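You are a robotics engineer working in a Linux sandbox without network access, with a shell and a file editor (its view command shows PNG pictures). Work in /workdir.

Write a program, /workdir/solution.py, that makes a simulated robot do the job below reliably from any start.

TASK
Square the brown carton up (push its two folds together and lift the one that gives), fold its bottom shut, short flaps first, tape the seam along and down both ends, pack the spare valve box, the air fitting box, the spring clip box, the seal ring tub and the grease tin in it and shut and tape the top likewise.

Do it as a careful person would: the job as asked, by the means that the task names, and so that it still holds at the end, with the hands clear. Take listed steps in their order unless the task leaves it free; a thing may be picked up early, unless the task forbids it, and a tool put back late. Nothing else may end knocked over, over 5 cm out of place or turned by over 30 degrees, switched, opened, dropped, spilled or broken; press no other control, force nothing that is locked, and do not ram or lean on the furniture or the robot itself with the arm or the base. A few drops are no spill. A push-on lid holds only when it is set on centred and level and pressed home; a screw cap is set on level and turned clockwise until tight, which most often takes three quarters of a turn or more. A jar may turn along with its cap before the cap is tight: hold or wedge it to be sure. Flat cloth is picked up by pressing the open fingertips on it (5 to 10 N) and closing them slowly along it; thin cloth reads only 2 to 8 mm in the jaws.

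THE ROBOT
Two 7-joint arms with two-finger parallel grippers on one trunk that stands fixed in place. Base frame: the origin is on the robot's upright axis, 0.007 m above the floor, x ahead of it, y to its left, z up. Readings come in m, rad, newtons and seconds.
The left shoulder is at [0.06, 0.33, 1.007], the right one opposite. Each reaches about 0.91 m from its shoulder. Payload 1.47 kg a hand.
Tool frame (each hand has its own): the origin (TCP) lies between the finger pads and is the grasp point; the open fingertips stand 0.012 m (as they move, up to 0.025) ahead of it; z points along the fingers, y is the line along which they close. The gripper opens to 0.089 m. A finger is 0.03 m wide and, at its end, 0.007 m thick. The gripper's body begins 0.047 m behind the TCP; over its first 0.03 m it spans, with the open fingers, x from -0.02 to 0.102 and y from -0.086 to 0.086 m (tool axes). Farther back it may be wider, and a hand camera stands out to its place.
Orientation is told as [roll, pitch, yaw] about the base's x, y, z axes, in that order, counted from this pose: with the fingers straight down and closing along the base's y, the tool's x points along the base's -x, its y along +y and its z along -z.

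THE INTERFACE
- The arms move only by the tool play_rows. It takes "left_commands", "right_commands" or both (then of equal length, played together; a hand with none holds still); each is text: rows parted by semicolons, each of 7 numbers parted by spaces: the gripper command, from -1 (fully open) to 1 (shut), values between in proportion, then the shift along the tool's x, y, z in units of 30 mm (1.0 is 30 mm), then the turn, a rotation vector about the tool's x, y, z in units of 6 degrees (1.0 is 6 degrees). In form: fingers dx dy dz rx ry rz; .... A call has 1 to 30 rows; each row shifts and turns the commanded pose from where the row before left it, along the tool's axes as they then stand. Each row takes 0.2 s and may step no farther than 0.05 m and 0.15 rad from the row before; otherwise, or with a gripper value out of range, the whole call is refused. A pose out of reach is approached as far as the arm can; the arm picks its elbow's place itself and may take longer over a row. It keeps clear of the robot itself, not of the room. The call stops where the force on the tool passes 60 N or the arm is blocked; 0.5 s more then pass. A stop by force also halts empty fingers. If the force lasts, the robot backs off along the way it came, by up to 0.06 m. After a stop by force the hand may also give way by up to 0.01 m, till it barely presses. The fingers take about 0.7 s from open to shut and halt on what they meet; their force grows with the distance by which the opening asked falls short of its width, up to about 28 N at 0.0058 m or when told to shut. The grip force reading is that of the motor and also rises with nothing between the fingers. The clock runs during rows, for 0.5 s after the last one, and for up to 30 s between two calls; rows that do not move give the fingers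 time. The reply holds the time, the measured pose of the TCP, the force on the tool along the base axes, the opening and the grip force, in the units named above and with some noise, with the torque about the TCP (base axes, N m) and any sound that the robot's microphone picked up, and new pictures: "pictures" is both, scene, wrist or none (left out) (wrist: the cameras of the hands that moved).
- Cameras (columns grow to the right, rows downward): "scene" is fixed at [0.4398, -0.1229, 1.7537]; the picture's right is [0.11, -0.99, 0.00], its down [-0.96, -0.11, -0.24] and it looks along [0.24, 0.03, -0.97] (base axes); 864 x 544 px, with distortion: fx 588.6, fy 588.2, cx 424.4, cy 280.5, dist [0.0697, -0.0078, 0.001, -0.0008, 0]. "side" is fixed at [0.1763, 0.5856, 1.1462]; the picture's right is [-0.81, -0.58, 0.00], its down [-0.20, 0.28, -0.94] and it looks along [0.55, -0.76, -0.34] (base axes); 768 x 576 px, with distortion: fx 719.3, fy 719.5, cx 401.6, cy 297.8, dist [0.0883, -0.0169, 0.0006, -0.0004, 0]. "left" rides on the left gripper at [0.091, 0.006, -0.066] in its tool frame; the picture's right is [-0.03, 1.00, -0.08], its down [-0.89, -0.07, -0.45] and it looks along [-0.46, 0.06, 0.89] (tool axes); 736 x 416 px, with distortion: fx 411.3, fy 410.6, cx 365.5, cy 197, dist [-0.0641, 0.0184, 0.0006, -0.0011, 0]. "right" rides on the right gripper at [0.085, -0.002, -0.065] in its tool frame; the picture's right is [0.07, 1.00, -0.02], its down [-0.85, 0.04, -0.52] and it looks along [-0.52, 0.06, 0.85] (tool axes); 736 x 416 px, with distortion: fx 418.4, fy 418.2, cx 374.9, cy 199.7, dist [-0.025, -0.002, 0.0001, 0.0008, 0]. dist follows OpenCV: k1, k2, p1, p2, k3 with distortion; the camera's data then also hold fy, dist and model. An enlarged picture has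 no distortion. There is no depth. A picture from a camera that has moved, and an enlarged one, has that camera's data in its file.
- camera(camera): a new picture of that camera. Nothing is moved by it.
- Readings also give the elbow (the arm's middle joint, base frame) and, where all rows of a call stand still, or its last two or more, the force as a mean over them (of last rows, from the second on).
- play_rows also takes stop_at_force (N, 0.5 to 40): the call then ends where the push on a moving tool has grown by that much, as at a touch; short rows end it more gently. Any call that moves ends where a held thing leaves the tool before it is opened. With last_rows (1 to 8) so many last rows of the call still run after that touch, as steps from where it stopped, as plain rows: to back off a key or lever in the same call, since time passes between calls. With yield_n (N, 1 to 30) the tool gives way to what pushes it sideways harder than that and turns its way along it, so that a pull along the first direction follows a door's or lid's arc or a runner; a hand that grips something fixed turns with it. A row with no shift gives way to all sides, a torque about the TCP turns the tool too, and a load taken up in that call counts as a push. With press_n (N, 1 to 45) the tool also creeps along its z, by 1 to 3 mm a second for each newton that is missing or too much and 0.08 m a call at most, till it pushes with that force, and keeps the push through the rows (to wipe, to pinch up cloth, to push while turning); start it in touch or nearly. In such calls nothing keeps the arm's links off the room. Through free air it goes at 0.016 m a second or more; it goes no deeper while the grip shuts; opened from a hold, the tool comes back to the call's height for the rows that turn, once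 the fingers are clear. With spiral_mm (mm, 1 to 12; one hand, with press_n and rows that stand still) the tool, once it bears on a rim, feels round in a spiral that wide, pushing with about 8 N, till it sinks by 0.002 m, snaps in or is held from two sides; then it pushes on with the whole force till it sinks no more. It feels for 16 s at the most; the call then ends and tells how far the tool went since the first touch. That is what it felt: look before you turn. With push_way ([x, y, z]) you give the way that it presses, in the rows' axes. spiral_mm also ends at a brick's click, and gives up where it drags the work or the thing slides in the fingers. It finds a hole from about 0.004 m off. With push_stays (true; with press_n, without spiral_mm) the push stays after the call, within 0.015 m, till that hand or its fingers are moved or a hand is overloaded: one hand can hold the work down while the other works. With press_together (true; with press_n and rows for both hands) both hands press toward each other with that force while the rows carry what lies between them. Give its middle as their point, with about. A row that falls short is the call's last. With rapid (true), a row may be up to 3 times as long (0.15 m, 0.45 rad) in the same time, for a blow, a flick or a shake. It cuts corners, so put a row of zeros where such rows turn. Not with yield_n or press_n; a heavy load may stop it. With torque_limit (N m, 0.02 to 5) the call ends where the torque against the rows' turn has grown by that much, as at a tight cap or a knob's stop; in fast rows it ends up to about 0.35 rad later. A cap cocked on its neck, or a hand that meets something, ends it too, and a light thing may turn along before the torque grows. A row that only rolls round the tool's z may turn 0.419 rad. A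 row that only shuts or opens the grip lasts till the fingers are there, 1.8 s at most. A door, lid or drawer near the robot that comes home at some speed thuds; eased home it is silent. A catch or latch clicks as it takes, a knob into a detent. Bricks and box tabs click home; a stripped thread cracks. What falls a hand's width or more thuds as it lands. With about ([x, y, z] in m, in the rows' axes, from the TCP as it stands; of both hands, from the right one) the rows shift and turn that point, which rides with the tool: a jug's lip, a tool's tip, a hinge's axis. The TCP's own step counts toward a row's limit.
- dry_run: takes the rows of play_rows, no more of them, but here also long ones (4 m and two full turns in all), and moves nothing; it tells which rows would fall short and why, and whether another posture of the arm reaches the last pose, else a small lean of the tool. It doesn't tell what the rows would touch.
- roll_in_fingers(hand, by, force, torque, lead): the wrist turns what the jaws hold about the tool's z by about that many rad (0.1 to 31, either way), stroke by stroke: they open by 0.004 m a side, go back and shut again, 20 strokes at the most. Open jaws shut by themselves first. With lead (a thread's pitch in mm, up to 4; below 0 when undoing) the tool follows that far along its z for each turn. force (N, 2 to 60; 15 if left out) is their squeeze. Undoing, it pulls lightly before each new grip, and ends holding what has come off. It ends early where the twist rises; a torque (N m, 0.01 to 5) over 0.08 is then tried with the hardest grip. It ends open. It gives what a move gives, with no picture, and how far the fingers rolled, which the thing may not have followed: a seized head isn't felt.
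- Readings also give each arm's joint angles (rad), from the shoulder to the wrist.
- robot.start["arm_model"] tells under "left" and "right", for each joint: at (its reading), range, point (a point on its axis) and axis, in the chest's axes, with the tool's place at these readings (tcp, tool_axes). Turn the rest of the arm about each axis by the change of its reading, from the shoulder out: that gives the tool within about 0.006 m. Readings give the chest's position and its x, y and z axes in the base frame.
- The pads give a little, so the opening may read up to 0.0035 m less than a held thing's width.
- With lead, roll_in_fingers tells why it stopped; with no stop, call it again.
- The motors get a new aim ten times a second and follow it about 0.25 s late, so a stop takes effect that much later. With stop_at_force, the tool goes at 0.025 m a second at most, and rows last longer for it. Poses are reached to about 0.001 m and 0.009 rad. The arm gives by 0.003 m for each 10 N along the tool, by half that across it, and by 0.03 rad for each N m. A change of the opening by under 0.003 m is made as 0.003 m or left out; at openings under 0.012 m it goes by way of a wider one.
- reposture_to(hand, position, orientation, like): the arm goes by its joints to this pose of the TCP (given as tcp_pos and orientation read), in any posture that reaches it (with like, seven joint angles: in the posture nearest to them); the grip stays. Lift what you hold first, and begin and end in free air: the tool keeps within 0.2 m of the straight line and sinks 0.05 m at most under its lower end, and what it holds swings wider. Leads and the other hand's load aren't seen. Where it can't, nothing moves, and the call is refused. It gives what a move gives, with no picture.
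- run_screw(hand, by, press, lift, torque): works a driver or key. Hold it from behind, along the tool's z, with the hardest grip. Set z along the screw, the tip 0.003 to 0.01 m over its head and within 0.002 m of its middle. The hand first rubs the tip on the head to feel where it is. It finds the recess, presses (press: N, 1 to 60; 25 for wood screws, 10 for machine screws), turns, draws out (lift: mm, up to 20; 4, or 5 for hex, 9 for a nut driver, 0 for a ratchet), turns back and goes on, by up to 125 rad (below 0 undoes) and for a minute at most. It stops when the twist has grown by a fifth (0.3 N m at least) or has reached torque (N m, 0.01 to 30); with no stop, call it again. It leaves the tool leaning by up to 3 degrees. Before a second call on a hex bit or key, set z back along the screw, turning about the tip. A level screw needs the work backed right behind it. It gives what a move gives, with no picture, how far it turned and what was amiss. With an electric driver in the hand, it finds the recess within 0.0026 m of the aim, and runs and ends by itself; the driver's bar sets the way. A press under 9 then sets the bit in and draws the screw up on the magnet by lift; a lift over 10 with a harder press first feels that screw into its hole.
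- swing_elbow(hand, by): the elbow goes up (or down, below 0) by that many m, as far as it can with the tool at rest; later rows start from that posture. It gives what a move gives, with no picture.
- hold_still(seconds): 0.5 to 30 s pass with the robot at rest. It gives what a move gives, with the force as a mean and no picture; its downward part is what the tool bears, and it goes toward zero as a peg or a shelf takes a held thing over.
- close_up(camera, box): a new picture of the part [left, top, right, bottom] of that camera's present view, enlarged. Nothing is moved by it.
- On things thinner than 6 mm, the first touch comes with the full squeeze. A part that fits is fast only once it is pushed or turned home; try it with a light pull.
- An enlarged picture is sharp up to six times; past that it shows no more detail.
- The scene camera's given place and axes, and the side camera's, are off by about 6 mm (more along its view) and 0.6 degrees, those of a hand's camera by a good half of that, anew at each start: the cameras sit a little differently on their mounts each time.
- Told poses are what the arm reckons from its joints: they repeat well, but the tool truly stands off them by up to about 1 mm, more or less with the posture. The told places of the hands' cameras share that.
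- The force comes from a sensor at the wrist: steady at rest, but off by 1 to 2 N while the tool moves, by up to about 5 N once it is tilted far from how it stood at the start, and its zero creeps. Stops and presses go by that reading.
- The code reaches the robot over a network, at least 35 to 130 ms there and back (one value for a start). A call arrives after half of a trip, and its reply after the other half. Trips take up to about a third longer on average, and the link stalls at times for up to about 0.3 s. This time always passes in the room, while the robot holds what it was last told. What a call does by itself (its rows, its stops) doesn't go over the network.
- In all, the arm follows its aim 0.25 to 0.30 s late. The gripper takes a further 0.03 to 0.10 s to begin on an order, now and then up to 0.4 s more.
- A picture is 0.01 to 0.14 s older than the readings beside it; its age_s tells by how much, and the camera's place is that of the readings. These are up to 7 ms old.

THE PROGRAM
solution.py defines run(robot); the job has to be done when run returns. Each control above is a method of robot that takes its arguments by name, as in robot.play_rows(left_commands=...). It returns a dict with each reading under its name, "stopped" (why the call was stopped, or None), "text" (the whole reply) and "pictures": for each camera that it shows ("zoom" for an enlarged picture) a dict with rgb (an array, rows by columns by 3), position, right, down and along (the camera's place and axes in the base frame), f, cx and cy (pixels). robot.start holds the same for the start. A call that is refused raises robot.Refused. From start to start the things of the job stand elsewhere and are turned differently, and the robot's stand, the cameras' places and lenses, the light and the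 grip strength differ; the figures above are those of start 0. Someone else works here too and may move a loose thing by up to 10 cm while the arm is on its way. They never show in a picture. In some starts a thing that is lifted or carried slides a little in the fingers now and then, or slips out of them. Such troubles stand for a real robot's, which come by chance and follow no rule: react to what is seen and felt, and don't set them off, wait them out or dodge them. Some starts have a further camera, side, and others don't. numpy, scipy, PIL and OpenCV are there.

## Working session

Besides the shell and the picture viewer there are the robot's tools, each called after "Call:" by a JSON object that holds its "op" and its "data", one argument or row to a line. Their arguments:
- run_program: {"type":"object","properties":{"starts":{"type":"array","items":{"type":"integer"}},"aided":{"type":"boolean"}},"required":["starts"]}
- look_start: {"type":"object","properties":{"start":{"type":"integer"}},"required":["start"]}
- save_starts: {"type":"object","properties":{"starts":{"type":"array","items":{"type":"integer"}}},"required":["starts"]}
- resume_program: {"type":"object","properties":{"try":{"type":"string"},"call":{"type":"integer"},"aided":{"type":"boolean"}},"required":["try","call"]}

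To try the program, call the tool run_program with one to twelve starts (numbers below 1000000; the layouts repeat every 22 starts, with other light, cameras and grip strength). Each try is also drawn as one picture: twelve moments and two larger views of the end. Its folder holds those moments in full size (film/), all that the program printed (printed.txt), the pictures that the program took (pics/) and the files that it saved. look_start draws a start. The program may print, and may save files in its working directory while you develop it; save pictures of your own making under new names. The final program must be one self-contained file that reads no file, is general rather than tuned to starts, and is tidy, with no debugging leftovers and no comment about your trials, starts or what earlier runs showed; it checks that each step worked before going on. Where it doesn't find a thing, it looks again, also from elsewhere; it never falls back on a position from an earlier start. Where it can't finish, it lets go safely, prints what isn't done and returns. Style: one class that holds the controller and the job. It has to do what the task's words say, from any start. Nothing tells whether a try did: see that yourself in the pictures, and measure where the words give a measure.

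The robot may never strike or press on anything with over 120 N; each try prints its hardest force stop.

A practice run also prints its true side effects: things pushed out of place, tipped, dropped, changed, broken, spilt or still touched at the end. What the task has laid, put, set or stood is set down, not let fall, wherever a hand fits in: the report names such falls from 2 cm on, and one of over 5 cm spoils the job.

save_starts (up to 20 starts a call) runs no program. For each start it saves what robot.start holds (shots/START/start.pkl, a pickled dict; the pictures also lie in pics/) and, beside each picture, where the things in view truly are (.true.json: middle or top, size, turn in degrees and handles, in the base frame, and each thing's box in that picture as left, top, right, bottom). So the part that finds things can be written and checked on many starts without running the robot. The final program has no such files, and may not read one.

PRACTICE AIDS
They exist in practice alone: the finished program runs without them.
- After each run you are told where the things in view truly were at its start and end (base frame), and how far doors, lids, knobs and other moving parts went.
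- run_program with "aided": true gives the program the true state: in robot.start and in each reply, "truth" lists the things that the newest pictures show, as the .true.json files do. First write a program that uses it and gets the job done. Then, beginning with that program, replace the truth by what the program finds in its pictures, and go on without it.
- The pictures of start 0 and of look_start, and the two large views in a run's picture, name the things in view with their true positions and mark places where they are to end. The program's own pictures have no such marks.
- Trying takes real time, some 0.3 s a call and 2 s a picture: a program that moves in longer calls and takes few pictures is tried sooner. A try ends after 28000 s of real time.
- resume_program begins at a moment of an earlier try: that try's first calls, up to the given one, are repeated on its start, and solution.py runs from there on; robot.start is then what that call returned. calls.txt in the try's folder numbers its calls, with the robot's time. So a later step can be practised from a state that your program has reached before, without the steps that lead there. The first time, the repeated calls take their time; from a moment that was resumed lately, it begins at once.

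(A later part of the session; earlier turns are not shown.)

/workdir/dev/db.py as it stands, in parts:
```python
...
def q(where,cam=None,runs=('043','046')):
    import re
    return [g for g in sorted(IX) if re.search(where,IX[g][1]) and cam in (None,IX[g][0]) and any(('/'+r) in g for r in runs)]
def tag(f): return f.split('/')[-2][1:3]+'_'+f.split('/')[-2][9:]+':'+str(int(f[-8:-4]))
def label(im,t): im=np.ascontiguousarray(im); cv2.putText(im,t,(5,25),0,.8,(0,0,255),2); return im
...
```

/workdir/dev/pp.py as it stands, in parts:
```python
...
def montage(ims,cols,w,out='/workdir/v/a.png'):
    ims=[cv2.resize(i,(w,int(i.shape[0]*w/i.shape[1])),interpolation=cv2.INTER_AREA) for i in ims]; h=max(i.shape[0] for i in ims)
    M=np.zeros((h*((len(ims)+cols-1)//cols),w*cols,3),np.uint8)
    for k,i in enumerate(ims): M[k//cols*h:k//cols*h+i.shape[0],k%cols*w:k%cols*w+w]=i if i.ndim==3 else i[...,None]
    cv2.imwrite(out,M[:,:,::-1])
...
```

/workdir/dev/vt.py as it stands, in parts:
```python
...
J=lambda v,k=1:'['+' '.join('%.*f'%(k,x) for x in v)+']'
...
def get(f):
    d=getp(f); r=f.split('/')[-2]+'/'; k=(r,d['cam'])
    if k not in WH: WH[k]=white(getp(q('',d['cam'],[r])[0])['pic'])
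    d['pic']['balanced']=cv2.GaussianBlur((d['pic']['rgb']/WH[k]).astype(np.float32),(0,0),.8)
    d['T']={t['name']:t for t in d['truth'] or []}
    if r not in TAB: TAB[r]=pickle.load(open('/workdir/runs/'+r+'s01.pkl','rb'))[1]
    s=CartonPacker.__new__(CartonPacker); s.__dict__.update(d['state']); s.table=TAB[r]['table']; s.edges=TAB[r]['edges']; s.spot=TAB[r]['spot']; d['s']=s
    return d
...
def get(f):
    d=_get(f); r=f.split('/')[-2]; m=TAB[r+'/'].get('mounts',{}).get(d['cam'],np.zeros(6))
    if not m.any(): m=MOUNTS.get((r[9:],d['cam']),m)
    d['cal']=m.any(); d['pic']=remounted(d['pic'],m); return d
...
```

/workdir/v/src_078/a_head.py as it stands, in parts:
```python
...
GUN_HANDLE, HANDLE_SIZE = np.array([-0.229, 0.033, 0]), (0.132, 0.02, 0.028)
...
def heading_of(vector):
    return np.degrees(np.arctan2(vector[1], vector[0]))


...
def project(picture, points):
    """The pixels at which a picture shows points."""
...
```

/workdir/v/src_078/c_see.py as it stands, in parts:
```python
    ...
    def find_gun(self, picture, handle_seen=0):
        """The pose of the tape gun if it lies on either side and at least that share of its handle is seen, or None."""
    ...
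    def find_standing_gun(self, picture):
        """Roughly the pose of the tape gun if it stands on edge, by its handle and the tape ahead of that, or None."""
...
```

```bash
cd /workdir && sed -n 760,990p src/d_job.py; cat src/e_run.py; dev/tr.sh 440 470 078_start247 | cut -c1-170
```

```text
        return along

    def roll_on_seam(self, height, *stops):
        """Rolls from stop to stop, each an along and a slope, and keeps up the push; returns the height aimed at."""
        for along, slope in stops:
            for _ in range(3):
                self.roll((along, height, slope))
                push = np.linalg.norm(self.force("right") - self.gun_weight)
                height += np.clip((push - 8) * (1 / STIFFNESS + GUN_GIVE * cos(slope) ** 2), -0.005, 0.004)
                if push > 5.5:
                    break
            else:
                raise RuntimeError("the roller did not bear on the seam")
        return height

    def roll(self, *way):
        self.move(right=[self.roller_at(*point) for point in way], speed=0.04, spin=20)

    def lay_strip(self):
        """Lays one strip up the far end, along the seam and down the near end, and cuts it."""
        end = HALF_LENGTH + BOARD
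        self.travel("right", self.roller_at(-0.16, 0.02, 81, -0.14), POSTURE_TAPE)
        self.measure_gun_in_hand()
        way_in = [self.roller_at(-0.165, -0.052, 81, across) for across in (-0.1, 0)]
        if self.overreach("right", way_in[-1]) > STRETCH / 2:
            self.askew, self.seam_held = self.heading - 10, False
            raise RuntimeError("the carton has to be turned to bring its far end within reach")
        self.hold_seam()
        self.move(right=way_in, speed=0.15)
        if self.now["right_opening"] < self.handle_width - 0.0002:
            raise RuntimeError("the tape gun's handle has slid to the fingertips")
        self.sounds = []
        far = self.roll_on_wall(-1, 81, -0.052)
        self.roll((far, -0.008, 76), (-end - 0.008, 0.003, 74), (-end - 0.004, ROLLER, 73), (-end + 0.006, ROLLER, 73))
        height = self.roll_on_seam(0.007, (-end + 0.014, 73), (-0.075, 73), (-0.025, 73))
        if "rip" not in self.sounds:
            raise RuntimeError("the tape was not heard to unroll")

        # Tape and roller hold the flaps now; the left hand makes way, and then steadies the carton from the side.
        # It leans far out, which keeps its forearm clear of the gun's handle.
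        pin = placed(self.at(0.02, 0.048, self.middle + HALF_HEIGHT), tool(86, -54))
        lifted = shifted(self.aim["left"], 0.06 * Z + 0.01 * level(self.heading))
        self.seam_held = False
        self.move(left=[lifted, shifted(lifted, 0.12 * level(self.heading - 90)), shifted(pin, 0.05 * Z + 0.16 * Y)])
        self.roll_on_seam(height, (0.02, 66), (0.07, 58), (end - 0.008, 42))
        self.move(left=shifted(pin, 0.025 * Z))
        self.move(left=shifted(pin, -0.012 * Z), speed=0.04)
        self.roll((end, ROLLER, 40), (end + 0.02, ROLLER, 40))
        near = self.roll_on_wall(1, 39, -0.012, -0.033, -0.053)

        # Raising the handle brings the blade to the wall.
        self.sounds = []
        for slope in (44, 48, 51, 54):
            self.roll((near + 0.003, -0.053, slope))
            if "snap" in self.sounds:
                break
        self.move(right=self.roller_at(0.165, -0.05, 45), speed=0.13)
        self.move(left=[shifted(pin, 0.025 * Z), shifted(pin, 0.09 * Z + 0.16 * Y)])
        self.move(right=[self.roller_at(0.165, 0.04, 50), self.roller_at(0.12, 0.1, 50, -0.03)], speed=0.13)

    def tape_seam(self):
        """Tapes the seam; once more if the tape is not seen all along."""
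        strips = 0
        while self.seam_held or not self.tape_is_laid():
            if strips == 2:
                raise RuntimeError("the tape does not lie all along the seam and down both ends")
            if not self.seam_held:
                self.turn_shut(self.askew)
                self.shut_long_flaps()
            self.look_at_seam()
            self.take_gun()
            self.lay_strip()
            self.put_gun_back()
            strips += 1

    def tidy_gun(self):
        """Puts the gun back if it is not where it belongs."""
        self.look_for_gun()
        (origin, axes), (home, home_axes) = self.gun, self.place_for_gun()
        if (np.linalg.norm(origin - home + (axes - home_axes) @ GUN_MIDDLE) > 0.02
                or abs(wrap(heading_of(axes[:, 0]) - heading_of(home_axes[:, 0]))) > 10):
            self.take_gun()
            self.put_gun_back()

    # --------------------------------------------------------------------------------------------------- packing

    def pack(self):
        """Packs the items that are left, while the right hand backs the carton."""
        for name in ITEMS:
            if name not in self.packed:
                self.look_for_items()
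                self.pack_item(name)
        self.leave_carton()
        self.look_at_carton(shut=False)

    def pack_item(self, name):
        kind = ITEMS[name]
        for _ in range(8):
            grip = self.plan_grip(self.items[name], self.others(name), [kind["pitch"]], kind["lead"], 0)
            if not grip:
                self.leave_carton()
                self.rearrange([name])
                continue
            self.back_up_carton()
            if self.pick(name, *grip, kind["lead"]):
                self.put_in(name)
                return
        raise RuntimeError(f"the {name} could not be packed")

    def backing_pose(self):
        """The pose in which the right fingertips lie against the carton's near long wall."""
        point = self.at(0, -HALF_WIDTH - BOARD - 0.001, 0.08)
        return placed(point, tool(self.heading - 90, 60), np.array([0.0145, 0, 0.012]))

    def backs_carton(self):
        return np.linalg.norm(self.aim["right"][0] - self.backing_pose()[0]) < 0.02

    def back_up_carton(self):
        """Sets the right hand against the carton, so that it cannot be pushed that way."""
        away, pose = level(self.heading - 90), self.backing_pose()
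        if not self.backs_carton():
            self.travel("right", shifted(pose, 0.17 * Z - 0.06 * away))
            self.opening["right"] = OPEN
            self.move(right=shifted(pose, -0.03 * away))
        self.move(right=pose, speed=0.04)

    def leave_carton(self):
        if self.backs_carton():
            self.shift("right", -0.06 * level(self.heading - 90), 0.17 * Z)

    def put_in(self, name):
        """Carries the held item over the flaps, lowers it into the middle of the carton and on into its slot."""
        kind, far = ITEMS[name], self.heading - 180
        item = dict(self.items[name], foot=self.at(*kind["slot"], 2 * BOARD))
        slot = self.grip_pose(item, far + kind["turn"], kind["pitch"], kind["lead"])
        gate = (self.at(0, 0, 0.275), tool(far, 18))
        way_in = [shifted(gate, -0.08 * Z), shifted(slot, (0.052 if kind["round"] else 0.065) * Z)]
        position, rotation = self.aim["left"]
        self.move(left=(position * [0.9, 1, 0] + gate[0][2] * Z, tool(heading_of(rotation[:, 0]), 18)))
        try:
            self.move(left=[self.halfway(gate), gate])
            self.move(left=way_in, speed=0.1)
            self.set_down(item, slot, 0.011 * level(self.heading - 90))
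        finally:  # an item that slips out over the opening is in the carton too
            over_opening = distance_to(self.standing_carton(), self.pose("left")[0] * [1, 1, 0])[0] < -0.02
            if over_opening and not self.holding["left"]:
                self.packed.append(name)
                del self.items[name]
        self.shift("left", 0.045 * Z, speed=0.08)
        if kind["sweep"]:
            self.sweep(item, *kind["sweep"])
        self.move(left=way_in[::-1] + [gate], speed=0.12)

    def sweep(self, item, along, pitch):
        """Pushes a box over to the near long wall; the fingers rise as they go, so that they do not wedge it."""
        _, width, height = item["size"]

        def finger(across, lift, roll):
            point = self.at(along, across, height + lift + 0.0155 * sin(pitch))
            return placed(point, tool(self.heading - 180, pitch, roll))

        self.fingers("left", 0)
        start, end = width / 2 + 0.015, width + 0.01 - HALF_WIDTH
        self.move(left=finger(start, 0.022, 11), speed=0.08)
        self.move(left=[finger(start, -0.008, 11), finger(start - 0.008, -0.008, 4), finger(end, -0.002, -8)],
                  stop_at_force=7)
        self.move(left=[finger(end + 0.01, 0.002, -8), finger(0, 0.025, 0)], speed=0.08)

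    # --------------------------------------------------------------------------------------------------- the job

    def steps(self):
        """The steps of the job, each with how often it may be begun."""
        return [("find the things", self.get_bearings, 2),
                ("make room", self.make_room, 6),
                ("square the carton up", self.stand_bottom_up, 4),
                ("fold the bottom shut", self.fold_shut, 3),
                ("tape the bottom", self.tape_seam, 6),
                ("stand it upright", self.stand_upright, 3),
                ("pack the items", self.pack, 8),
                ("fold the top shut", self.fold_shut, 3),
                ("tape the top", self.tape_seam, 6),
                ("put the tape gun back", self.tidy_gun, 3)]

    def persist(self, step, tries):
        """Does a step; where that fails, the hands let go, and it is begun anew."""
        for tried in range(tries):
            try:
                if tried:
                    self.let_go("right")
                    if not self.seam_held:
                        self.let_go("left")
                step()
                return
            except RuntimeError:
                if tried == tries - 1:
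                    raise

    def let_go(self, hand):
        """Sets down what a hand holds, and takes the hand up and away."""
        if hand == "left" and self.holding[hand]:
            self.shift(hand, (self.table - self.aim[hand][0][2]) * Z, stop_at_force=3)
            self.holding[hand] = False
            self.fingers(hand, self.now["left_opening"] + 0.012)
        rises = np.arange(0, self.table + 0.34 - self.aim[hand][0][2], 0.02)
        above = [shifted(self.aim[hand], rise * Z) for rise in rises]
        self.move(**{hand: [pose for pose in above if self.within_reach(hand, pose)][-1:]}, speed=0.12)
        if self.holding[hand]:
            self.move(right=self.reachable(hand, shifted(self.aim[hand], 0.08 * Z - 0.03 * X)))
            self.put_gun_back()
        self.rest(hand)

    def do_job(self):
        steps = self.steps()
        for done, (_, step, tries) in enumerate(steps):
            try:
                self.persist(step, tries)
            except (RuntimeError, self.robot.Refused) as error:
                print(f"Stopped: {error}. Not done:", "; ".join(name for name, *_ in steps[done:]))
                break
        for hand in HANDS[::-1]:
            try:
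                self.let_go(hand)
            except (RuntimeError, self.robot.Refused) as error:
                print(f"The {hand} hand is not clear: {error}.")


def run(robot):
    CartonPacker(robot).do_job()
440 818 look_for_gun:919 right
441 820 T l p[630 -2 882] F[-6.8 4.0 17.5] o0.0/22 r p[625 -580 1114] F[0.2 -0.2 0.3] o88.8/0 
442 820 look_for_gun:919 right
443 824 T l p[630 -2 882] F[-6.7 4.0 17.5] o0.0/22 r p[622 -601 1147] F[0.1 0.1 0.1] o88.8/0 
444 824 look_for_gun:919 right
445 827 T l p[630 -2 882] F[-6.8 4.1 17.9] o0.0/22 r p[597 -407 1108] F[0.6 0.0 0.1] o88.8/0 
446 827 look_for_gun:919 right
447 830 T l p[630 -2 882] F[-6.9 4.2 17.9] o0.0/22 r p[520 -470 1270] F[0.6 -0.1 0.2] o88.8/0 
448 830 look_for_gun:919 scene
449 834 T l p[630 -2 882] F[-6.4 4.1 17.6] o0.0/21 r p[812 -250 900] F[0.6 0.1 0.0] o88.8/0 
450 836 grip_handle:1593 l p[630 -2 882] F[-6.4 3.9 17.7] o0.0/22 r p[812 -249 845] F[0.6 -0.1 0.3] o64.8/0 
451 837 grip_handle:1594 r p[812 -249 827] F[0.2 0.4 1.1] o64.8/0  TOUCH
452 839 fingers:532 r p[813 -248 827] F[0.5 0.2 0.0] o74.7/0 
453 841 leave_handle:1603 r p[772 -249 957] F[0.5 0.6 0.4] o74.7/0 
454 842 hold_seam:1529 l p[631 -2 882] F[-6.7 4.3 16.8] o0.0/22 
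455 844 T l p[631 -2 882] F[-5.5 3.8 16.1] o0.0/22 r p[603 -208 1101] F[1.0 -0.9 -0.1] o74.7/0 
456 844 fingers:532 l p[631 -2 882] F[-6.2 3.8 16.6] o0.0/22 r p[604 -207 1101] F[0.3 0.2 0.1] o88.8/0 
457 844 look_at_seam:913 right
458 848 T l p[631 -2 882] F[-6.0 3.6 16.4] o0.0/22 r p[521 -470 1269] F[0.3 0.1 0.3] o88.8/0 
459 848 look_for_gun:919 right
460 850 T l p[631 -2 882] F[-5.9 3.7 16.3] o0.0/21 r p[625 -580 1113] F[0.3 -0.4 -0.1] o88.8/0 
461 850 look_for_gun:919 right
462 852 T l p[631 -2 882] F[-6.1 3.6 16.5] o0.0/21 r p[622 -601 1146] F[0.3 -0.3 0.4] o88.8/0 
463 852 look_for_gun:919 right
464 857 T l p[631 -2 882] F[-5.9 3.7 16.5] o0.0/22 r p[596 -408 1108] F[0.3 0.1 0.1] o88.8/0 
465 857 look_for_gun:919 right
466 859 T l p[631 -2 882] F[-5.8 3.5 16.5] o0.0/22 r p[520 -471 1270] F[0.2 -0.1 0.2] o88.8/0 
467 859 look_for_gun:919 scene
468 864 T l p[631 -2 882] F[-5.8 3.6 16.5] o0.0/21 r p[812 -250 900] F[0.3 0.1 0.0] o88.8/0 
469 866 grip_handle:1593 l p[631 -2 882] F[-5.6 3.5 16.4] o0.0/21 r p[812 -248 843] F[0.4 0.1 0.2] o64.8/0 
470 868 grip_handle:1594 l p[632 -3 885] F[-2.6 1.7 6.1] o0.0/22 r p[812 -248 827] F[0.5 0.2 -0.1] o64.8/0  TOUCH
```

```bash
cd /workdir && cat dev/pp.py; ls runs/078_start247 | head; ls runs/078_start247/*.pkl | sed -n 1,400p | tr '\n' ' ' | sed 's#runs/078_start247/##g' | cut -c1-1500; ls dev; cat dev/build.py
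```

```text
"""pp.py run cols width call... : montage of the pictures of these calls"""
import sys,pickle,glob,cv2,numpy as np
def getp(f):
    d=pickle.load(open(f,'rb')); d['pic']['rgb']=cv2.imdecode(d['pic']['rgb'],1); d['file']=f; return d
def montage(ims,cols,w,out='/workdir/v/a.png'):
    ims=[cv2.resize(i,(w,int(i.shape[0]*w/i.shape[1])),interpolation=cv2.INTER_AREA) for i in ims]; h=max(i.shape[0] for i in ims)
    M=np.zeros((h*((len(ims)+cols-1)//cols),w*cols,3),np.uint8)
    for k,i in enumerate(ims): M[k//cols*h:k//cols*h+i.shape[0],k%cols*w:k%cols*w+w]=i if i.ndim==3 else i[...,None]
    cv2.imwrite(out,M[:,:,::-1])
if __name__=='__main__':
    fs=[f for d in sorted(glob.glob('/workdir/runs/%s*'%sys.argv[1])) for f in sorted(glob.glob(d+'/p[0-9]*.pkl'))]; ims=[]
    for f in fs:
        if any((a.isdigit() and int(a)==int(f[-8:-4])) or (not a.isdigit() and a in pickle.load(open(f,'rb'))['where']) for a in sys.argv[4:]):
            im=getp(f)['pic']['rgb']; cv2.putText(im,f.split('/')[-2][9:]+':'+f[-8:-4],(5,25),0,.8,(0,0,255),2); ims.append(im)
    montage(ims,int(sys.argv[2]),int(sys.argv[3]))
calls.txt
film
film.png
log.txt
p0004.pkl
p0006.pkl
p0008.pkl
p0010.pkl
p0012.pkl
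p0014.pkl
p0004.pkl p0006.pkl p0008.pkl p0010.pkl p0012.pkl p0014.pkl p0016.pkl p0018.pkl p0020.pkl p0022.pkl p0024.pkl p0026.pkl p0028.pkl p0030.pkl p0032.pkl p0034.pkl p0036.pkl p0037.pkl p0039.pkl p0044.pkl p0047.pkl p0049.pkl p0060.pkl p0062.pkl p0067.pkl p0068.pkl p0072.pkl p0074.pkl p0085.pkl p0087.pkl p0098.pkl p0100.pkl p0101.pkl p0103.pkl p0118.pkl p0120.pkl p0135.pkl p0137.pkl p0150.pkl p0160.pkl p0182.pkl p0184.pkl p0186.pkl p0190.pkl p0194.pkl p0232.pkl p0235.pkl p0238.pkl p0241.pkl p0251.pkl p0270.pkl p0280.pkl p0282.pkl p0287.pkl p0305.pkl p0308.pkl p0326.pkl p0329.pkl p0343.pkl p0346.pkl p0360.pkl p0363.pkl p0378.pkl p0400.pkl p0402.pkl p0404.pkl p0408.pkl p0412.pkl p0413.pkl p0418.pkl p0420.pkl p0422.pkl p0424.pkl p0426.pkl p0428.pkl p0438.pkl p0440.pkl p0442.pkl p0444.pkl p0446.pkl p0448.pkl p0457.pkl p0459.pkl p0461.pkl p0463.pkl p0465.pkl p0467.pkl p0476.pkl p0478.pkl p0480.pkl p0482.pkl p0484.pkl p0486.pkl p0495.pkl p0497.pkl p0499.pkl p0501.pkl p0503.pkl p0505.pkl p0514.pkl p0516.pkl p0518.pkl p0520.pkl p0522.pkl p0524.pkl p0533.pkl p0535.pkl p0537.pkl p0539.pkl p0541.pkl p0543.pkl p0552.pkl p0554.pkl p0556.pkl p0558.pkl p0560.pkl p0562.pkl p0571.pkl p0573.pkl p0575.pkl p0577.pkl p0579.pkl p0581.pkl p0590.pkl p0592.pkl p0594.pkl p0596.pkl p0598.pkl p0600.pkl p0609.pkl p0610.pkl p0611.pkl p0614.pkl p0616.pkl p0618.pkl p0620.pkl p0622.pkl p0624.pkl p0633.pkl p0635.pkl p0637.pkl p0639.pkl p0641.pkl p0643.pkl p0652.pkl p0654.pkl p0656.pkl p0658.pkl p0660.pkl p0662.pkl 
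base.py
build.py
cap.py
chk.sh
db.py
e1.py
e10.py
e2.py
e3.py
e4.py
e5.py
e6.py
e7.py
e8.py
e9.py
ed.py
g1.py
g2.py
g3.py
g4.py
g5.py
gl.sh
k1.py
k2.py
k3.py
k4.py
k5.py
k6.py
k7.py
k8.py
last.sh
lib.py
mall.sh
mk.sh
mock.py
mock2.py
mock3.py
mont.py
pk.py
pk2.py
plan_view.py
post.py
pp.py
r10.py
r11.py
r12.py
r13.py
r9.py
shim.py
sq.py
sum.sh
summ.py
t1.py
t10.py
t2.py
t20.py
t21.py
t22.py
t23.py
t24.py
t25.py
t26.py
t27.py
t28.py
t29.py
t3.py
t30.py
t31.py
t32.py
t33.py
t34.py
t35.py
t36.py
t37.py
t38.py
t39.py
t4.py
t40.py
t41.py
t42.py
t43.py
t5.py
t6.py
t7.py
t8.py
t9.py
top.py
tr.sh
unused.py
util.py
vt.py
x1.py
x_far.py
x_fold.py
x_reach.py
"""build.py final | build.py dev [last] [extra.py]"""
import sys,glob
src=''.join(open(f).read() for f in sorted(glob.glob('/workdir/src/[a-d]_*.py')))
a=sys.argv[1:]; extra=''
if a[-1].endswith('.py'): extra=open(a.pop()).read()
if a[0]=='final': out=''.join(l for l in src.splitlines(True) if 'self.dbg' not in l)+open('/workdir/src/e_run.py').read()
else: out=src+open('/workdir/dev/shim.py').read()+'LAST=%d\n'%(int(a[1]) if len(a)>1 else 99)
out+=extra
open('/workdir/solution.py','w').write(out); compile(out,'s','exec')
```

```bash
cd /workdir; cat dev/g3.py
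```

```text
_lay=Dev.lay_strip
def lay(s):
    s.drops=getattr(s,'drops',0)+1
    if s.drops>5: return _lay(s)
    rg=np.random.default_rng(int(s.table*1e6)+s.drops)
    qa=np.array(s.now['right_joint angles']); qb=s.inverse('right',s.roller_at(-0.16, 0.02, 81, -0.14), POSTURE_TAPE)
    t=rg.uniform(.66,.82); q=qa+t*(qb-qa); s.reposture('right',s.forward('right',q)[0],q); s.log('DROP',round(t,2))
    s.holding['right']=False; s.fingers('right',.06); s.call('hold_still',seconds=1); s.robot.camera(camera='scene'); s.let_go('right')
    s.look_at_seam(); s.take_gun(); s.lay_strip()
Dev.lay_strip=lay
_rg=Dev.roll_gun_over
def rg(s): s.log('ROLL'); _rg(s)
Dev.roll_gun_over=rg
_pg=Dev.pull_gun
def pg(s,**k): s.log('PULL'); _pg(s,**k)
Dev.pull_gun=pg
_fg=Dev.fetch_gun
def fg(s): s.log('FETCH'); _fg(s)
Dev.fetch_gun=fg
```

```bash
cd /workdir && cat dev/vt.py; cat dev/db.py; cat dev/shim.py | head -120; ls runs | tr '\n' ' ' | cut -c1-3000
```

```text
"""offline harness for the vision"""
import sys,json,time; sys.path.insert(0,'/workdir/dev')
from db import *
G_=src(); globals().update({k:v for k,v in G_.items() if not k.startswith('__')})
np.set_printoptions(precision=2,suppress=True,linewidth=220)
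J=lambda v,k=1:'['+' '.join('%.*f'%(k,x) for x in v)+']'
def white(p):
    P=np.array([(x,y,.76) for x in np.arange(.55,.85,.01) for y in np.arange(-.65,.3,.01)]); uv=project(p,P).round().astype(int)
    ok=(uv>=0).all(1)&(uv<p['rgb'].shape[1::-1]).all(1); c=p['rgb'][uv[ok,1],uv[ok,0]]; m=c.min(1)
    return np.median(c[m>=.85*np.percentile(m,85)],0)
WH={};TAB={}
def get(f):
    d=getp(f); r=f.split('/')[-2]+'/'; k=(r,d['cam'])
    if k not in WH: WH[k]=white(getp(q('',d['cam'],[r])[0])['pic'])
    d['pic']['balanced']=cv2.GaussianBlur((d['pic']['rgb']/WH[k]).astype(np.float32),(0,0),.8)
    d['T']={t['name']:t for t in d['truth'] or []}
    if r not in TAB: TAB[r]=pickle.load(open('/workdir/runs/'+r+'s01.pkl','rb'))[1]
    s=CartonPacker.__new__(CartonPacker); s.__dict__.update(d['state']); s.table=TAB[r]['table']; s.edges=TAB[r]['edges']; s.spot=TAB[r]['spot']; d['s']=s
    return d
def draw(p,P,c=(0,255,255),im=None):
    im=p['rgb'].copy() if im is None else im
    u=project(p,P); h=u[cv2.convexHull(u.astype(np.float32),returnPoints=False)[:,0]]
    cv2.polylines(im,[(h*16).astype(np.int32)],True,c,1,cv2.LINE_AA,4); return im
def dots(im,u,c=(255,0,255)):
    u=np.round(u).astype(int); ok=(u>=0).all(1)&(u<im.shape[1::-1]).all(1); im[u[ok,1],u[ok,0]]=c; return im
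MOUNTS=pickle.load(open('/workdir/v/mounts.pkl','rb'))
_get=get
def get(f):
    d=_get(f); r=f.split('/')[-2]; m=TAB[r+'/'].get('mounts',{}).get(d['cam'],np.zeros(6))
    if not m.any(): m=MOUNTS.get((r[9:],d['cam']),m)
    d['cal']=m.any(); d['pic']=remounted(d['pic'],m); return d
_get2=get
def get(f):
    if int(f.split('/')[-2][:3])<48: return _get2(f)
    d=getp(f); s=CartonPacker.__new__(CartonPacker); s.__dict__.update(d['state']); d['s']=s; c=d['cam']
    d['pic']['balanced']=cv2.GaussianBlur((d['pic']['rgb']/(s.whites[c] if c in s.whites else white(d['pic']))).astype(np.float32),(0,0),.8)
    d['pic']=remounted(d['pic'],s.mounts.get(c,np.zeros(6))); d['T']={t['name']:t for t in d['truth'] or []}; d['cal']=True; return d
def G(run,start,call): return get('/workdir/runs/%03d_start%d/p%04d.pkl'%(run,start,call))
def get(f):
    d=getp(f); s=CartonPacker.__new__(CartonPacker); s.__dict__.update(d['state']); d['s']=s; c=d['cam']; k=(f[:-9],c)
    if k not in WH: WH[k]=table_colour(getp(next(g for g in sorted(glob.glob(f[:-9]+'p0*.pkl')) if pickle.load(open(g,'rb'))['cam']==c))['pic'],.76)
    d['pic']=remounted(balanced(d['pic'],WH[k]),s.mounts.get(c,np.zeros(6))); d['T']={t['name']:t for t in d['truth'] or []}; d['cal']=True; return d
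"""pictures of runs: q(where, cam, runs)"""
import sys,os; sys.path.insert(0,'/workdir/dev')
from pp import *
def index():
    f='/workdir/v/index.pkl'; ix=pickle.load(open(f,'rb')) if os.path.exists(f) else {}
    new=[g for g in glob.glob('/workdir/runs/*/p[0-9]*.pkl') if g not in ix]
    for g in new:
        d=pickle.load(open(g,'rb')); ix[g]=(d['cam'],d['where'])
    if new: pickle.dump(ix,open(f,'wb'))
    return ix
IX=index()
def q(where,cam=None,runs=('043','046')):
    import re
    return [g for g in sorted(IX) if re.search(where,IX[g][1]) and cam in (None,IX[g][0]) and any(('/'+r) in g for r in runs)]
def tag(f): return f.split('/')[-2][1:3]+'_'+f.split('/')[-2][9:]+':'+str(int(f[-8:-4]))
def label(im,t): im=np.ascontiguousarray(im); cv2.putText(im,t,(5,25),0,.8,(0,0,255),2); return im
def src():
    g={}; exec(compile(''.join(open(f).read() for f in sorted(glob.glob('/workdir/src/[a-d]_*.py'))),'src','exec'),g); return g


import sys, pickle, traceback
np.set_printoptions(precision=4,suppress=True,linewidth=200)
J=lambda v,k=1:'['+' '.join('%.*f'%(k,x) for x in v)+']'
class Spy:
    def __init__(s,robot): s.r=robot; s.start=robot.start; s.Refused=robot.Refused; s.n=0; s.seen={}; s.last=robot.start
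    def __getattr__(s,control):
        def go(**k):
            P=s.P
            try: r=getattr(s.r,control)(**k); s.n+=1
            except s.Refused as e: s.n+=1; print(s.n,'REFUSED',str(e)[:250],k.get('like'),file=TRACE); raise
            f=sys._getframe(2); names=[]
            while f and f.f_code.co_name not in('persist','do_job','w'):
                if f.f_code.co_name not in ('move','move_pairs','shift','reposture','picture','<lambda>','pictures_from','<genexpr>','overlook_carton'): names.append('%s:%d'%(f.f_code.co_name,f.f_lineno))
                f=f.f_back
            where='<'.join(names[:3])
            for t in r.get('truth',[]): s.seen[t['name']]=t
            if 'left_tcp_pos' in r: s.last=r
            L=s.last; A=np.array
            hands=[h for h in HANDS if h+'_commands' in k or k.get('hand')==h or (control!='camera' and np.linalg.norm(L[h+'_wrist_force'])>6)]
            notes=' | '.join(l for l in r['text'].split('\n') if l and not l.startswith(('left_','right_','chest','clock')) and 'joints allow' not in l and 'as was asked' not in l)+' TOUCH'*('as was asked' in r['text'])
            print(s.n,'%.0f'%L['clock'],where,*['%s p%s F%s o%.1f/%.0f q%s'%(h[0],J(A(L[h+'_tcp_pos'])*1e3,0),J(L[h+'_wrist_force']),L[h+'_opening']*1e3,L[h+'_finger_force'],J(L[h+'_joint angles'])) for h in hands],notes[:140] if control!='camera' else k['camera'],file=TRACE)
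            if control=='camera':
                p=dict(r['pictures'][k['camera']]); p['rgb']=cv2.imencode('.png',p['rgb'])[1]
                pickle.dump(dict(pic=p,cam=k['camera'],where=where,truth=r.get('truth'),state={k:v for k,v in P.__dict__.items() if k not in ('robot','now','dbg','dbg0')},pose={h:P.pose(h) for h in HANDS}),open('p%04d.pkl'%s.n,'wb'))
            return r
        return go
class Dev(CartonPacker):
    def T(s,n): return next((t for t in s.now.get('truth',[]) if t['name']==n),None)
    def log(s,*a): print(' ',s.robot.n,*a)
    def state(s): return {t['name'].replace('brown carton ','').replace(' flap','').replace(' bottom','B').replace(' top','T'):t['now'] for t in s.now.get('truth',[]) if abs(t.get('now',0))>1}
    def persist(s,step,tries):
        s.k=getattr(s,'k',-1)+1
        if s.k>LAST: return
        print('STEP',s.k,step.__name__,'call',s.robot.n,'t %.0f'%s.now['clock'])
        def w():
            try: return step()
            except Exception as e:
                print('!',s.robot.n,str(e)[:90] if isinstance(e,RuntimeError) else repr(e),'<'.join(['%s:%d'%(f.name,f.lineno) for f in traceback.extract_tb(e.__traceback__) if f.name not in('move','call','w','move_pairs','shift','reposture')][::-1][:3]))
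                for c in ('scene','side'):
                    try: s.robot.camera(camera=c)
                    except Exception: pass
                raise
        super().persist(w,tries)
        if s.k==0: s.log('table %.4f'%s.table,s.spot,[(round(heading_of(n)),round(float(d),3)) for n,d in s.edges])
        if s.k==len(s.steps())-1: print('END',s.robot.n,'t %.0f'%s.now['clock'])
    def find_item(s,p,n):
        r=super().find_item(p,n); t=s.T(n)
        if not r: s.log('no',n)
        elif t and np.linalg.norm(r['foot'][:2]-t['centre'][:2])>.005: s.log('item err',n,J((r['foot'][:2]-t['centre'][:2])*1e3))
        return r
    def find_sleeve(s,*p):
        a=super().find_sleeve(*p); s.log('sleeve',a and '%.1f'%a,J(s.foot[:2]*1e3,0),'%.1f share %.2f'%(s.heading,s.dbg[0]),s.state()); return a
    def find_carton(s,p,shut):
        f,h=s.foot,s.heading; a=super().find_carton(p,shut); t=s.T('brown carton inside')
        s.log('carton',a and '%.1f'%a,'moved',J((s.foot-f)[:2]*1e3),'%.1f share %.2f'%(s.heading-h,s.dbg[0]),*(['err',J((s.foot[:2]-t['top'][:2])*1e3),'%.1f'%(wrap(2*(s.heading-t['yaw']))/2)] if t else [])); return a
    def shows_tape(s,*a):
        r=super().shows_tape(*a); s.log('tape',r,J(s.dbg,2)); return r
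    def find_gun_in_hand(s,p):
        r=super().find_gun_in_hand(p); s.log('inhand',r is not None and J(r*[1e3,1e3,1e3,1])); return r
    def find_gun(s,p,**k):
        r=super().find_gun(p,**k); s.log('gun',r and (J((r[0]+r[1]@GUN_MIDDLE)[:2]*1e3,0),round(heading_of(r[1][:,0])),round(r[1][2,2]))); return r
def run(robot):
    global TRACE
    sys.stdout=open('log.txt','w',buffering=1); TRACE=open('trace.txt','w',buffering=1)
    spy=Spy(robot); spy.P=Dev(spy); spy.P.do_job()
003_start0 004_start0 005_start0 006_start0 007_start0 008_start0 010_start0 011_start0 012_start0 013_start0 014_start0 015_start0 016_start0 017_start0 018_start0 019_start0 020_start0 021_start0 022_start0 023_start0 024_start0 025_start0 026_start0 027_start0 028_start0 029_start0 030_start0 031_start0 032_start0 033_start0 034_start0 035_start0 036_start0 037_start0 038_start0 039_start0 040_start22 040_start44 040_start66 041_start22 042_start22 043_start1 043_start13 043_start14 043_start17 043_start19 043_start2 043_start3 043_start5 043_start8 043_start9 044_start5 044_start8 045_start2 045_start5 045_start8 046_start11 046_start13 046_start14 046_start17 046_start20 046_start5 046_start7 046_start8 047_start10 047_start12 047_start13 047_start15 047_start16 047_start18 047_start20 047_start21 047_start4 047_start6 048_start110 048_start112 048_start115 048_start118 049_start111 049_start112 049_start113 049_start114 049_start116 049_start117 049_start119 049_start120 049_start121 049_start122 049_start123 049_start124 050_start125 050_start126 050_start127 050_start128 050_start129 050_start130 050_start131 050_start134 050_start136 050_start146 051_start128 051_start129 051_start131 051_start132 051_start133 051_start135 051_start137 051_start138 052_start139 052_start140 052_start141 052_start142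 052_start143 052_start144 052_start145 052_start147 052_start148 052_start149 052_start150 052_start151 053_start139 053_start144 053_start145 053_start147 054_start139 054_start144 054_start145 054_start147 055_start139 055_start144 055_start145 055_start147 056_start139 056_start145 057_start139 057_start144 057_start145 057_start147 058_start137 058_start140 058_start146 059_start139 059_start140 059_start145 059_start146 060_start152 060_start153 060_start154 060_start155 060_start156 060_start157 060_start158 060_start159 060_start160 060_start161 060_start162 060_start163 061_start154 061_start156 061_start157 061_start163 062_start164 062_start165 062_start166 062_start167 062_start168 062_start169 062_start170 062_start171 062_start172 062_start173 062_start174 062_start175 063_start170 063_start174 063_start176 063_start177 063_start178 063_start179 063_start180 063_start181 063_start182 063_start183 063_start184 063_start185 064_start140 064_start166 064_start170 064_start182 064_start183 065_start140 065_start166 065_start170 065_start181 065_start182 065_start183 066_start179 066_start181 066_start182 066_start186 066_start187 066_start188 066_start189 066_start190 066_start191 066_start192 066_start193 066_start194 067_start195 067_start196 067_start197 067_start198 067_start199 067_start200 067_start201 067_start202 067_start203 067_start204 067_start205 067_start206 068_start183 068_start186 068_start196 068_start206 069_start193 069_start195 069_start201 070_start186 070_start201 070_start206 071_start196 071_start201 071_start206 072_start195 072_start196 072_start201 072_start206 073_start207 073_start208 073_start209 073_st
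```

```bash
cd /workdir && cat > dev/t44.py <<'E'
from vt import *
import itertools
fs=q('look_for_gun','scene',['0%d'%n for n in range(56,79)])
cases=[];last={}
for f in fs:
    r=f.split('/')[-2]; n=int(f[-8:-4])
    g=[x for x in q('look_for_gun','right',[r+'/']) if n-12<int(x[-8:-4])<n][-4:]
    if len(g)==4: cases.append(g+[f])
print(len(cases))
ims=[]
for c in cases:
    r=c[0].split('/')[-2]
    if '247' in r and int(c[0][-8:-4]) not in (420,440): 
        if not 930<int(c[0][-8:-4]): continue
    D=[get(f) for f in c]; s=D[0]['s']; s.__dict__.setdefault('askew',150); P=[d['pic'] for d in D]
    if any(s.find_gun(p) for p in P): print(tag(c[0]),'lying'); continue
    E=[s.find_standing_gun(p) for p in P]
    print(tag(c[0]),[e and (J((e[0]+e[1]@GUN_HANDLE)[:2]*1e3,0),round(heading_of(e[1][:,0]))) for e in E])
    e=next(filter(None,E),None)
    if e is None: continue
    pt=e[0]+e[1]@GUN_HANDLE
    for p in P[:4]:
        u=project(p,pt); im=p['rgb'].copy(); cv2.circle(im,tuple(int(x) for x in u),3,(0,255,255),-1)
        u=project(p,pt+0.08*e[1][:,0])
        ims.append(label(cv2.getRectSubPix(im,(300,240),tuple(float(x) for x in u)),tag(c[0])))
montage(ims,8,220)
E
python3 dev/t44.py
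```

```text
54
56_139:262 [('[870 -257]', 170), ('[868 -262]', 165), None, ('[862 -255]', 174), ('[874 -270]', 174)]
56_139:276 [('[859 -255]', 169), ('[872 -264]', 165), None, ('[863 -255]', 174), ('[874 -270]', 173)]
56_139:290 [('[878 -256]', 175), ('[873 -263]', 165), None, ('[864 -257]', 169), ('[874 -271]', 174)]
56_139:304 [('[867 -256]', 170), ('[871 -263]', 164), None, ('[864 -256]', 171), ('[874 -270]', 174)]
56_145:277 [('[887 -315]', -176), ('[884 -323]', 179), ('[886 -322]', 178), ('[885 -314]', -176), ('[917 -304]', -150)]
56_145:291 [('[887 -315]', -176), ('[884 -323]', 180), ('[891 -322]', 179), None, ('[917 -304]', -150)]
56_145:305 [('[887 -315]', -176), ('[885 -323]', 179), ('[891 -322]', 179), None, ('[917 -304]', -150)]
56_145:319 [('[887 -315]', -176), ('[884 -323]', 179), ('[886 -322]', 178), None, ('[917 -304]', -150)]
58_140:345 [('[894 -226]', -127), ('[1008 -823]', -12), ('[826 -333]', 58), ('[890 -226]', -125), ('[917 -177]', -125)]
58_140:366 [('[895 -226]', -127), ('[1066 -891]', 156), ('[813 -353]', 57), ('[890 -227]', -126), ('[913 -184]', -126)]
58_140:387 [('[895 -226]', -127), None, ('[813 -353]', 57), ('[890 -227]', -126), ('[918 -179]', -126)]
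58_140:408 [('[895 -227]', -127), ('[1060 -817]', -28), ('[814 -353]', 57), ('[890 -228]', -126), ('[913 -186]', -126)]
58_146:255 [('[526 -542]', -31), ('[847 -562]', 84), ('[849 -548]', 84), ('[850 -546]', 84), None]
58_146:276 [('[510 -561]', -48), ('[849 -548]', 84), ('[848 -548]', 84), ('[850 -547]', 84), None]
58_146:296 [('[490 -575]', -66), ('[849 -548]', 84), ('[512 -599]', -68), None, None]
58_146:316 [('[488 -582]', -73), ('[834 -546]', 84), ('[498 -604]', -87), ('[851 -546]', 84), None]
58_146:336 lying
58_146:356 [None, ('[848 -548]', 84), None, ('[850 -547]', 84), None]
58_146:377 [None, ('[847 -556]', 84), ('[862 -551]', 85), ('[864 -549]', 85), None]
58_146:398 [None, ('[854 -548]', 72), ('[864 -551]', 85), ('[848 -548]', 85), None]
59_139:503 [('[853 -140]', 120), None, None, ('[854 -141]', 123), ('[840 -126]', -68)]
59_139:517 [('[853 -141]', 120), None, None, ('[853 -141]', 122), ('[841 -126]', -68)]
59_139:531 [('[853 -141]', 121), None, None, ('[853 -141]', 122), ('[841 -126]', -68)]
59_140:234 [('[875 -426]', 135), ('[881 -431]', 133), ('[896 -447]', 133), ('[868 -419]', 134), ('[877 -407]', 161)]
59_146:230 [('[777 -503]', 96), ('[779 -521]', 97), ('[779 -514]', 98), ('[777 -496]', 96), ('[784 -501]', 91)]
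59_146:252 [('[702 -498]', 115), ('[711 -515]', 115), None, ('[703 -493]', 118), ('[701 -496]', 109)]
59_146:275 [('[587 -766]', 69), None, ('[582 -773]', 89), None, None]
78_247:420 [('[849 -128]', -99), ('[849 -145]', -98), None, ('[847 -131]', -96), ('[839 -103]', -98)]
78_247:440 [('[812 -249]', -118), ('[803 -254]', -142), ('[804 -256]', -138), ('[811 -250]', -117), ('[811 -232]', -116)]
78_247:936 [('[797 -267]', -118), ('[789 -272]', -141), ('[790 -272]', -138), ('[796 -267]', -117), ('[796 -251]', -117)]
78_247:955 [('[796 -268]', -118), ('[788 -272]', -142), ('[789 -274]', -138), ('[795 -268]', -117), ('[796 -253]', -117)]
```

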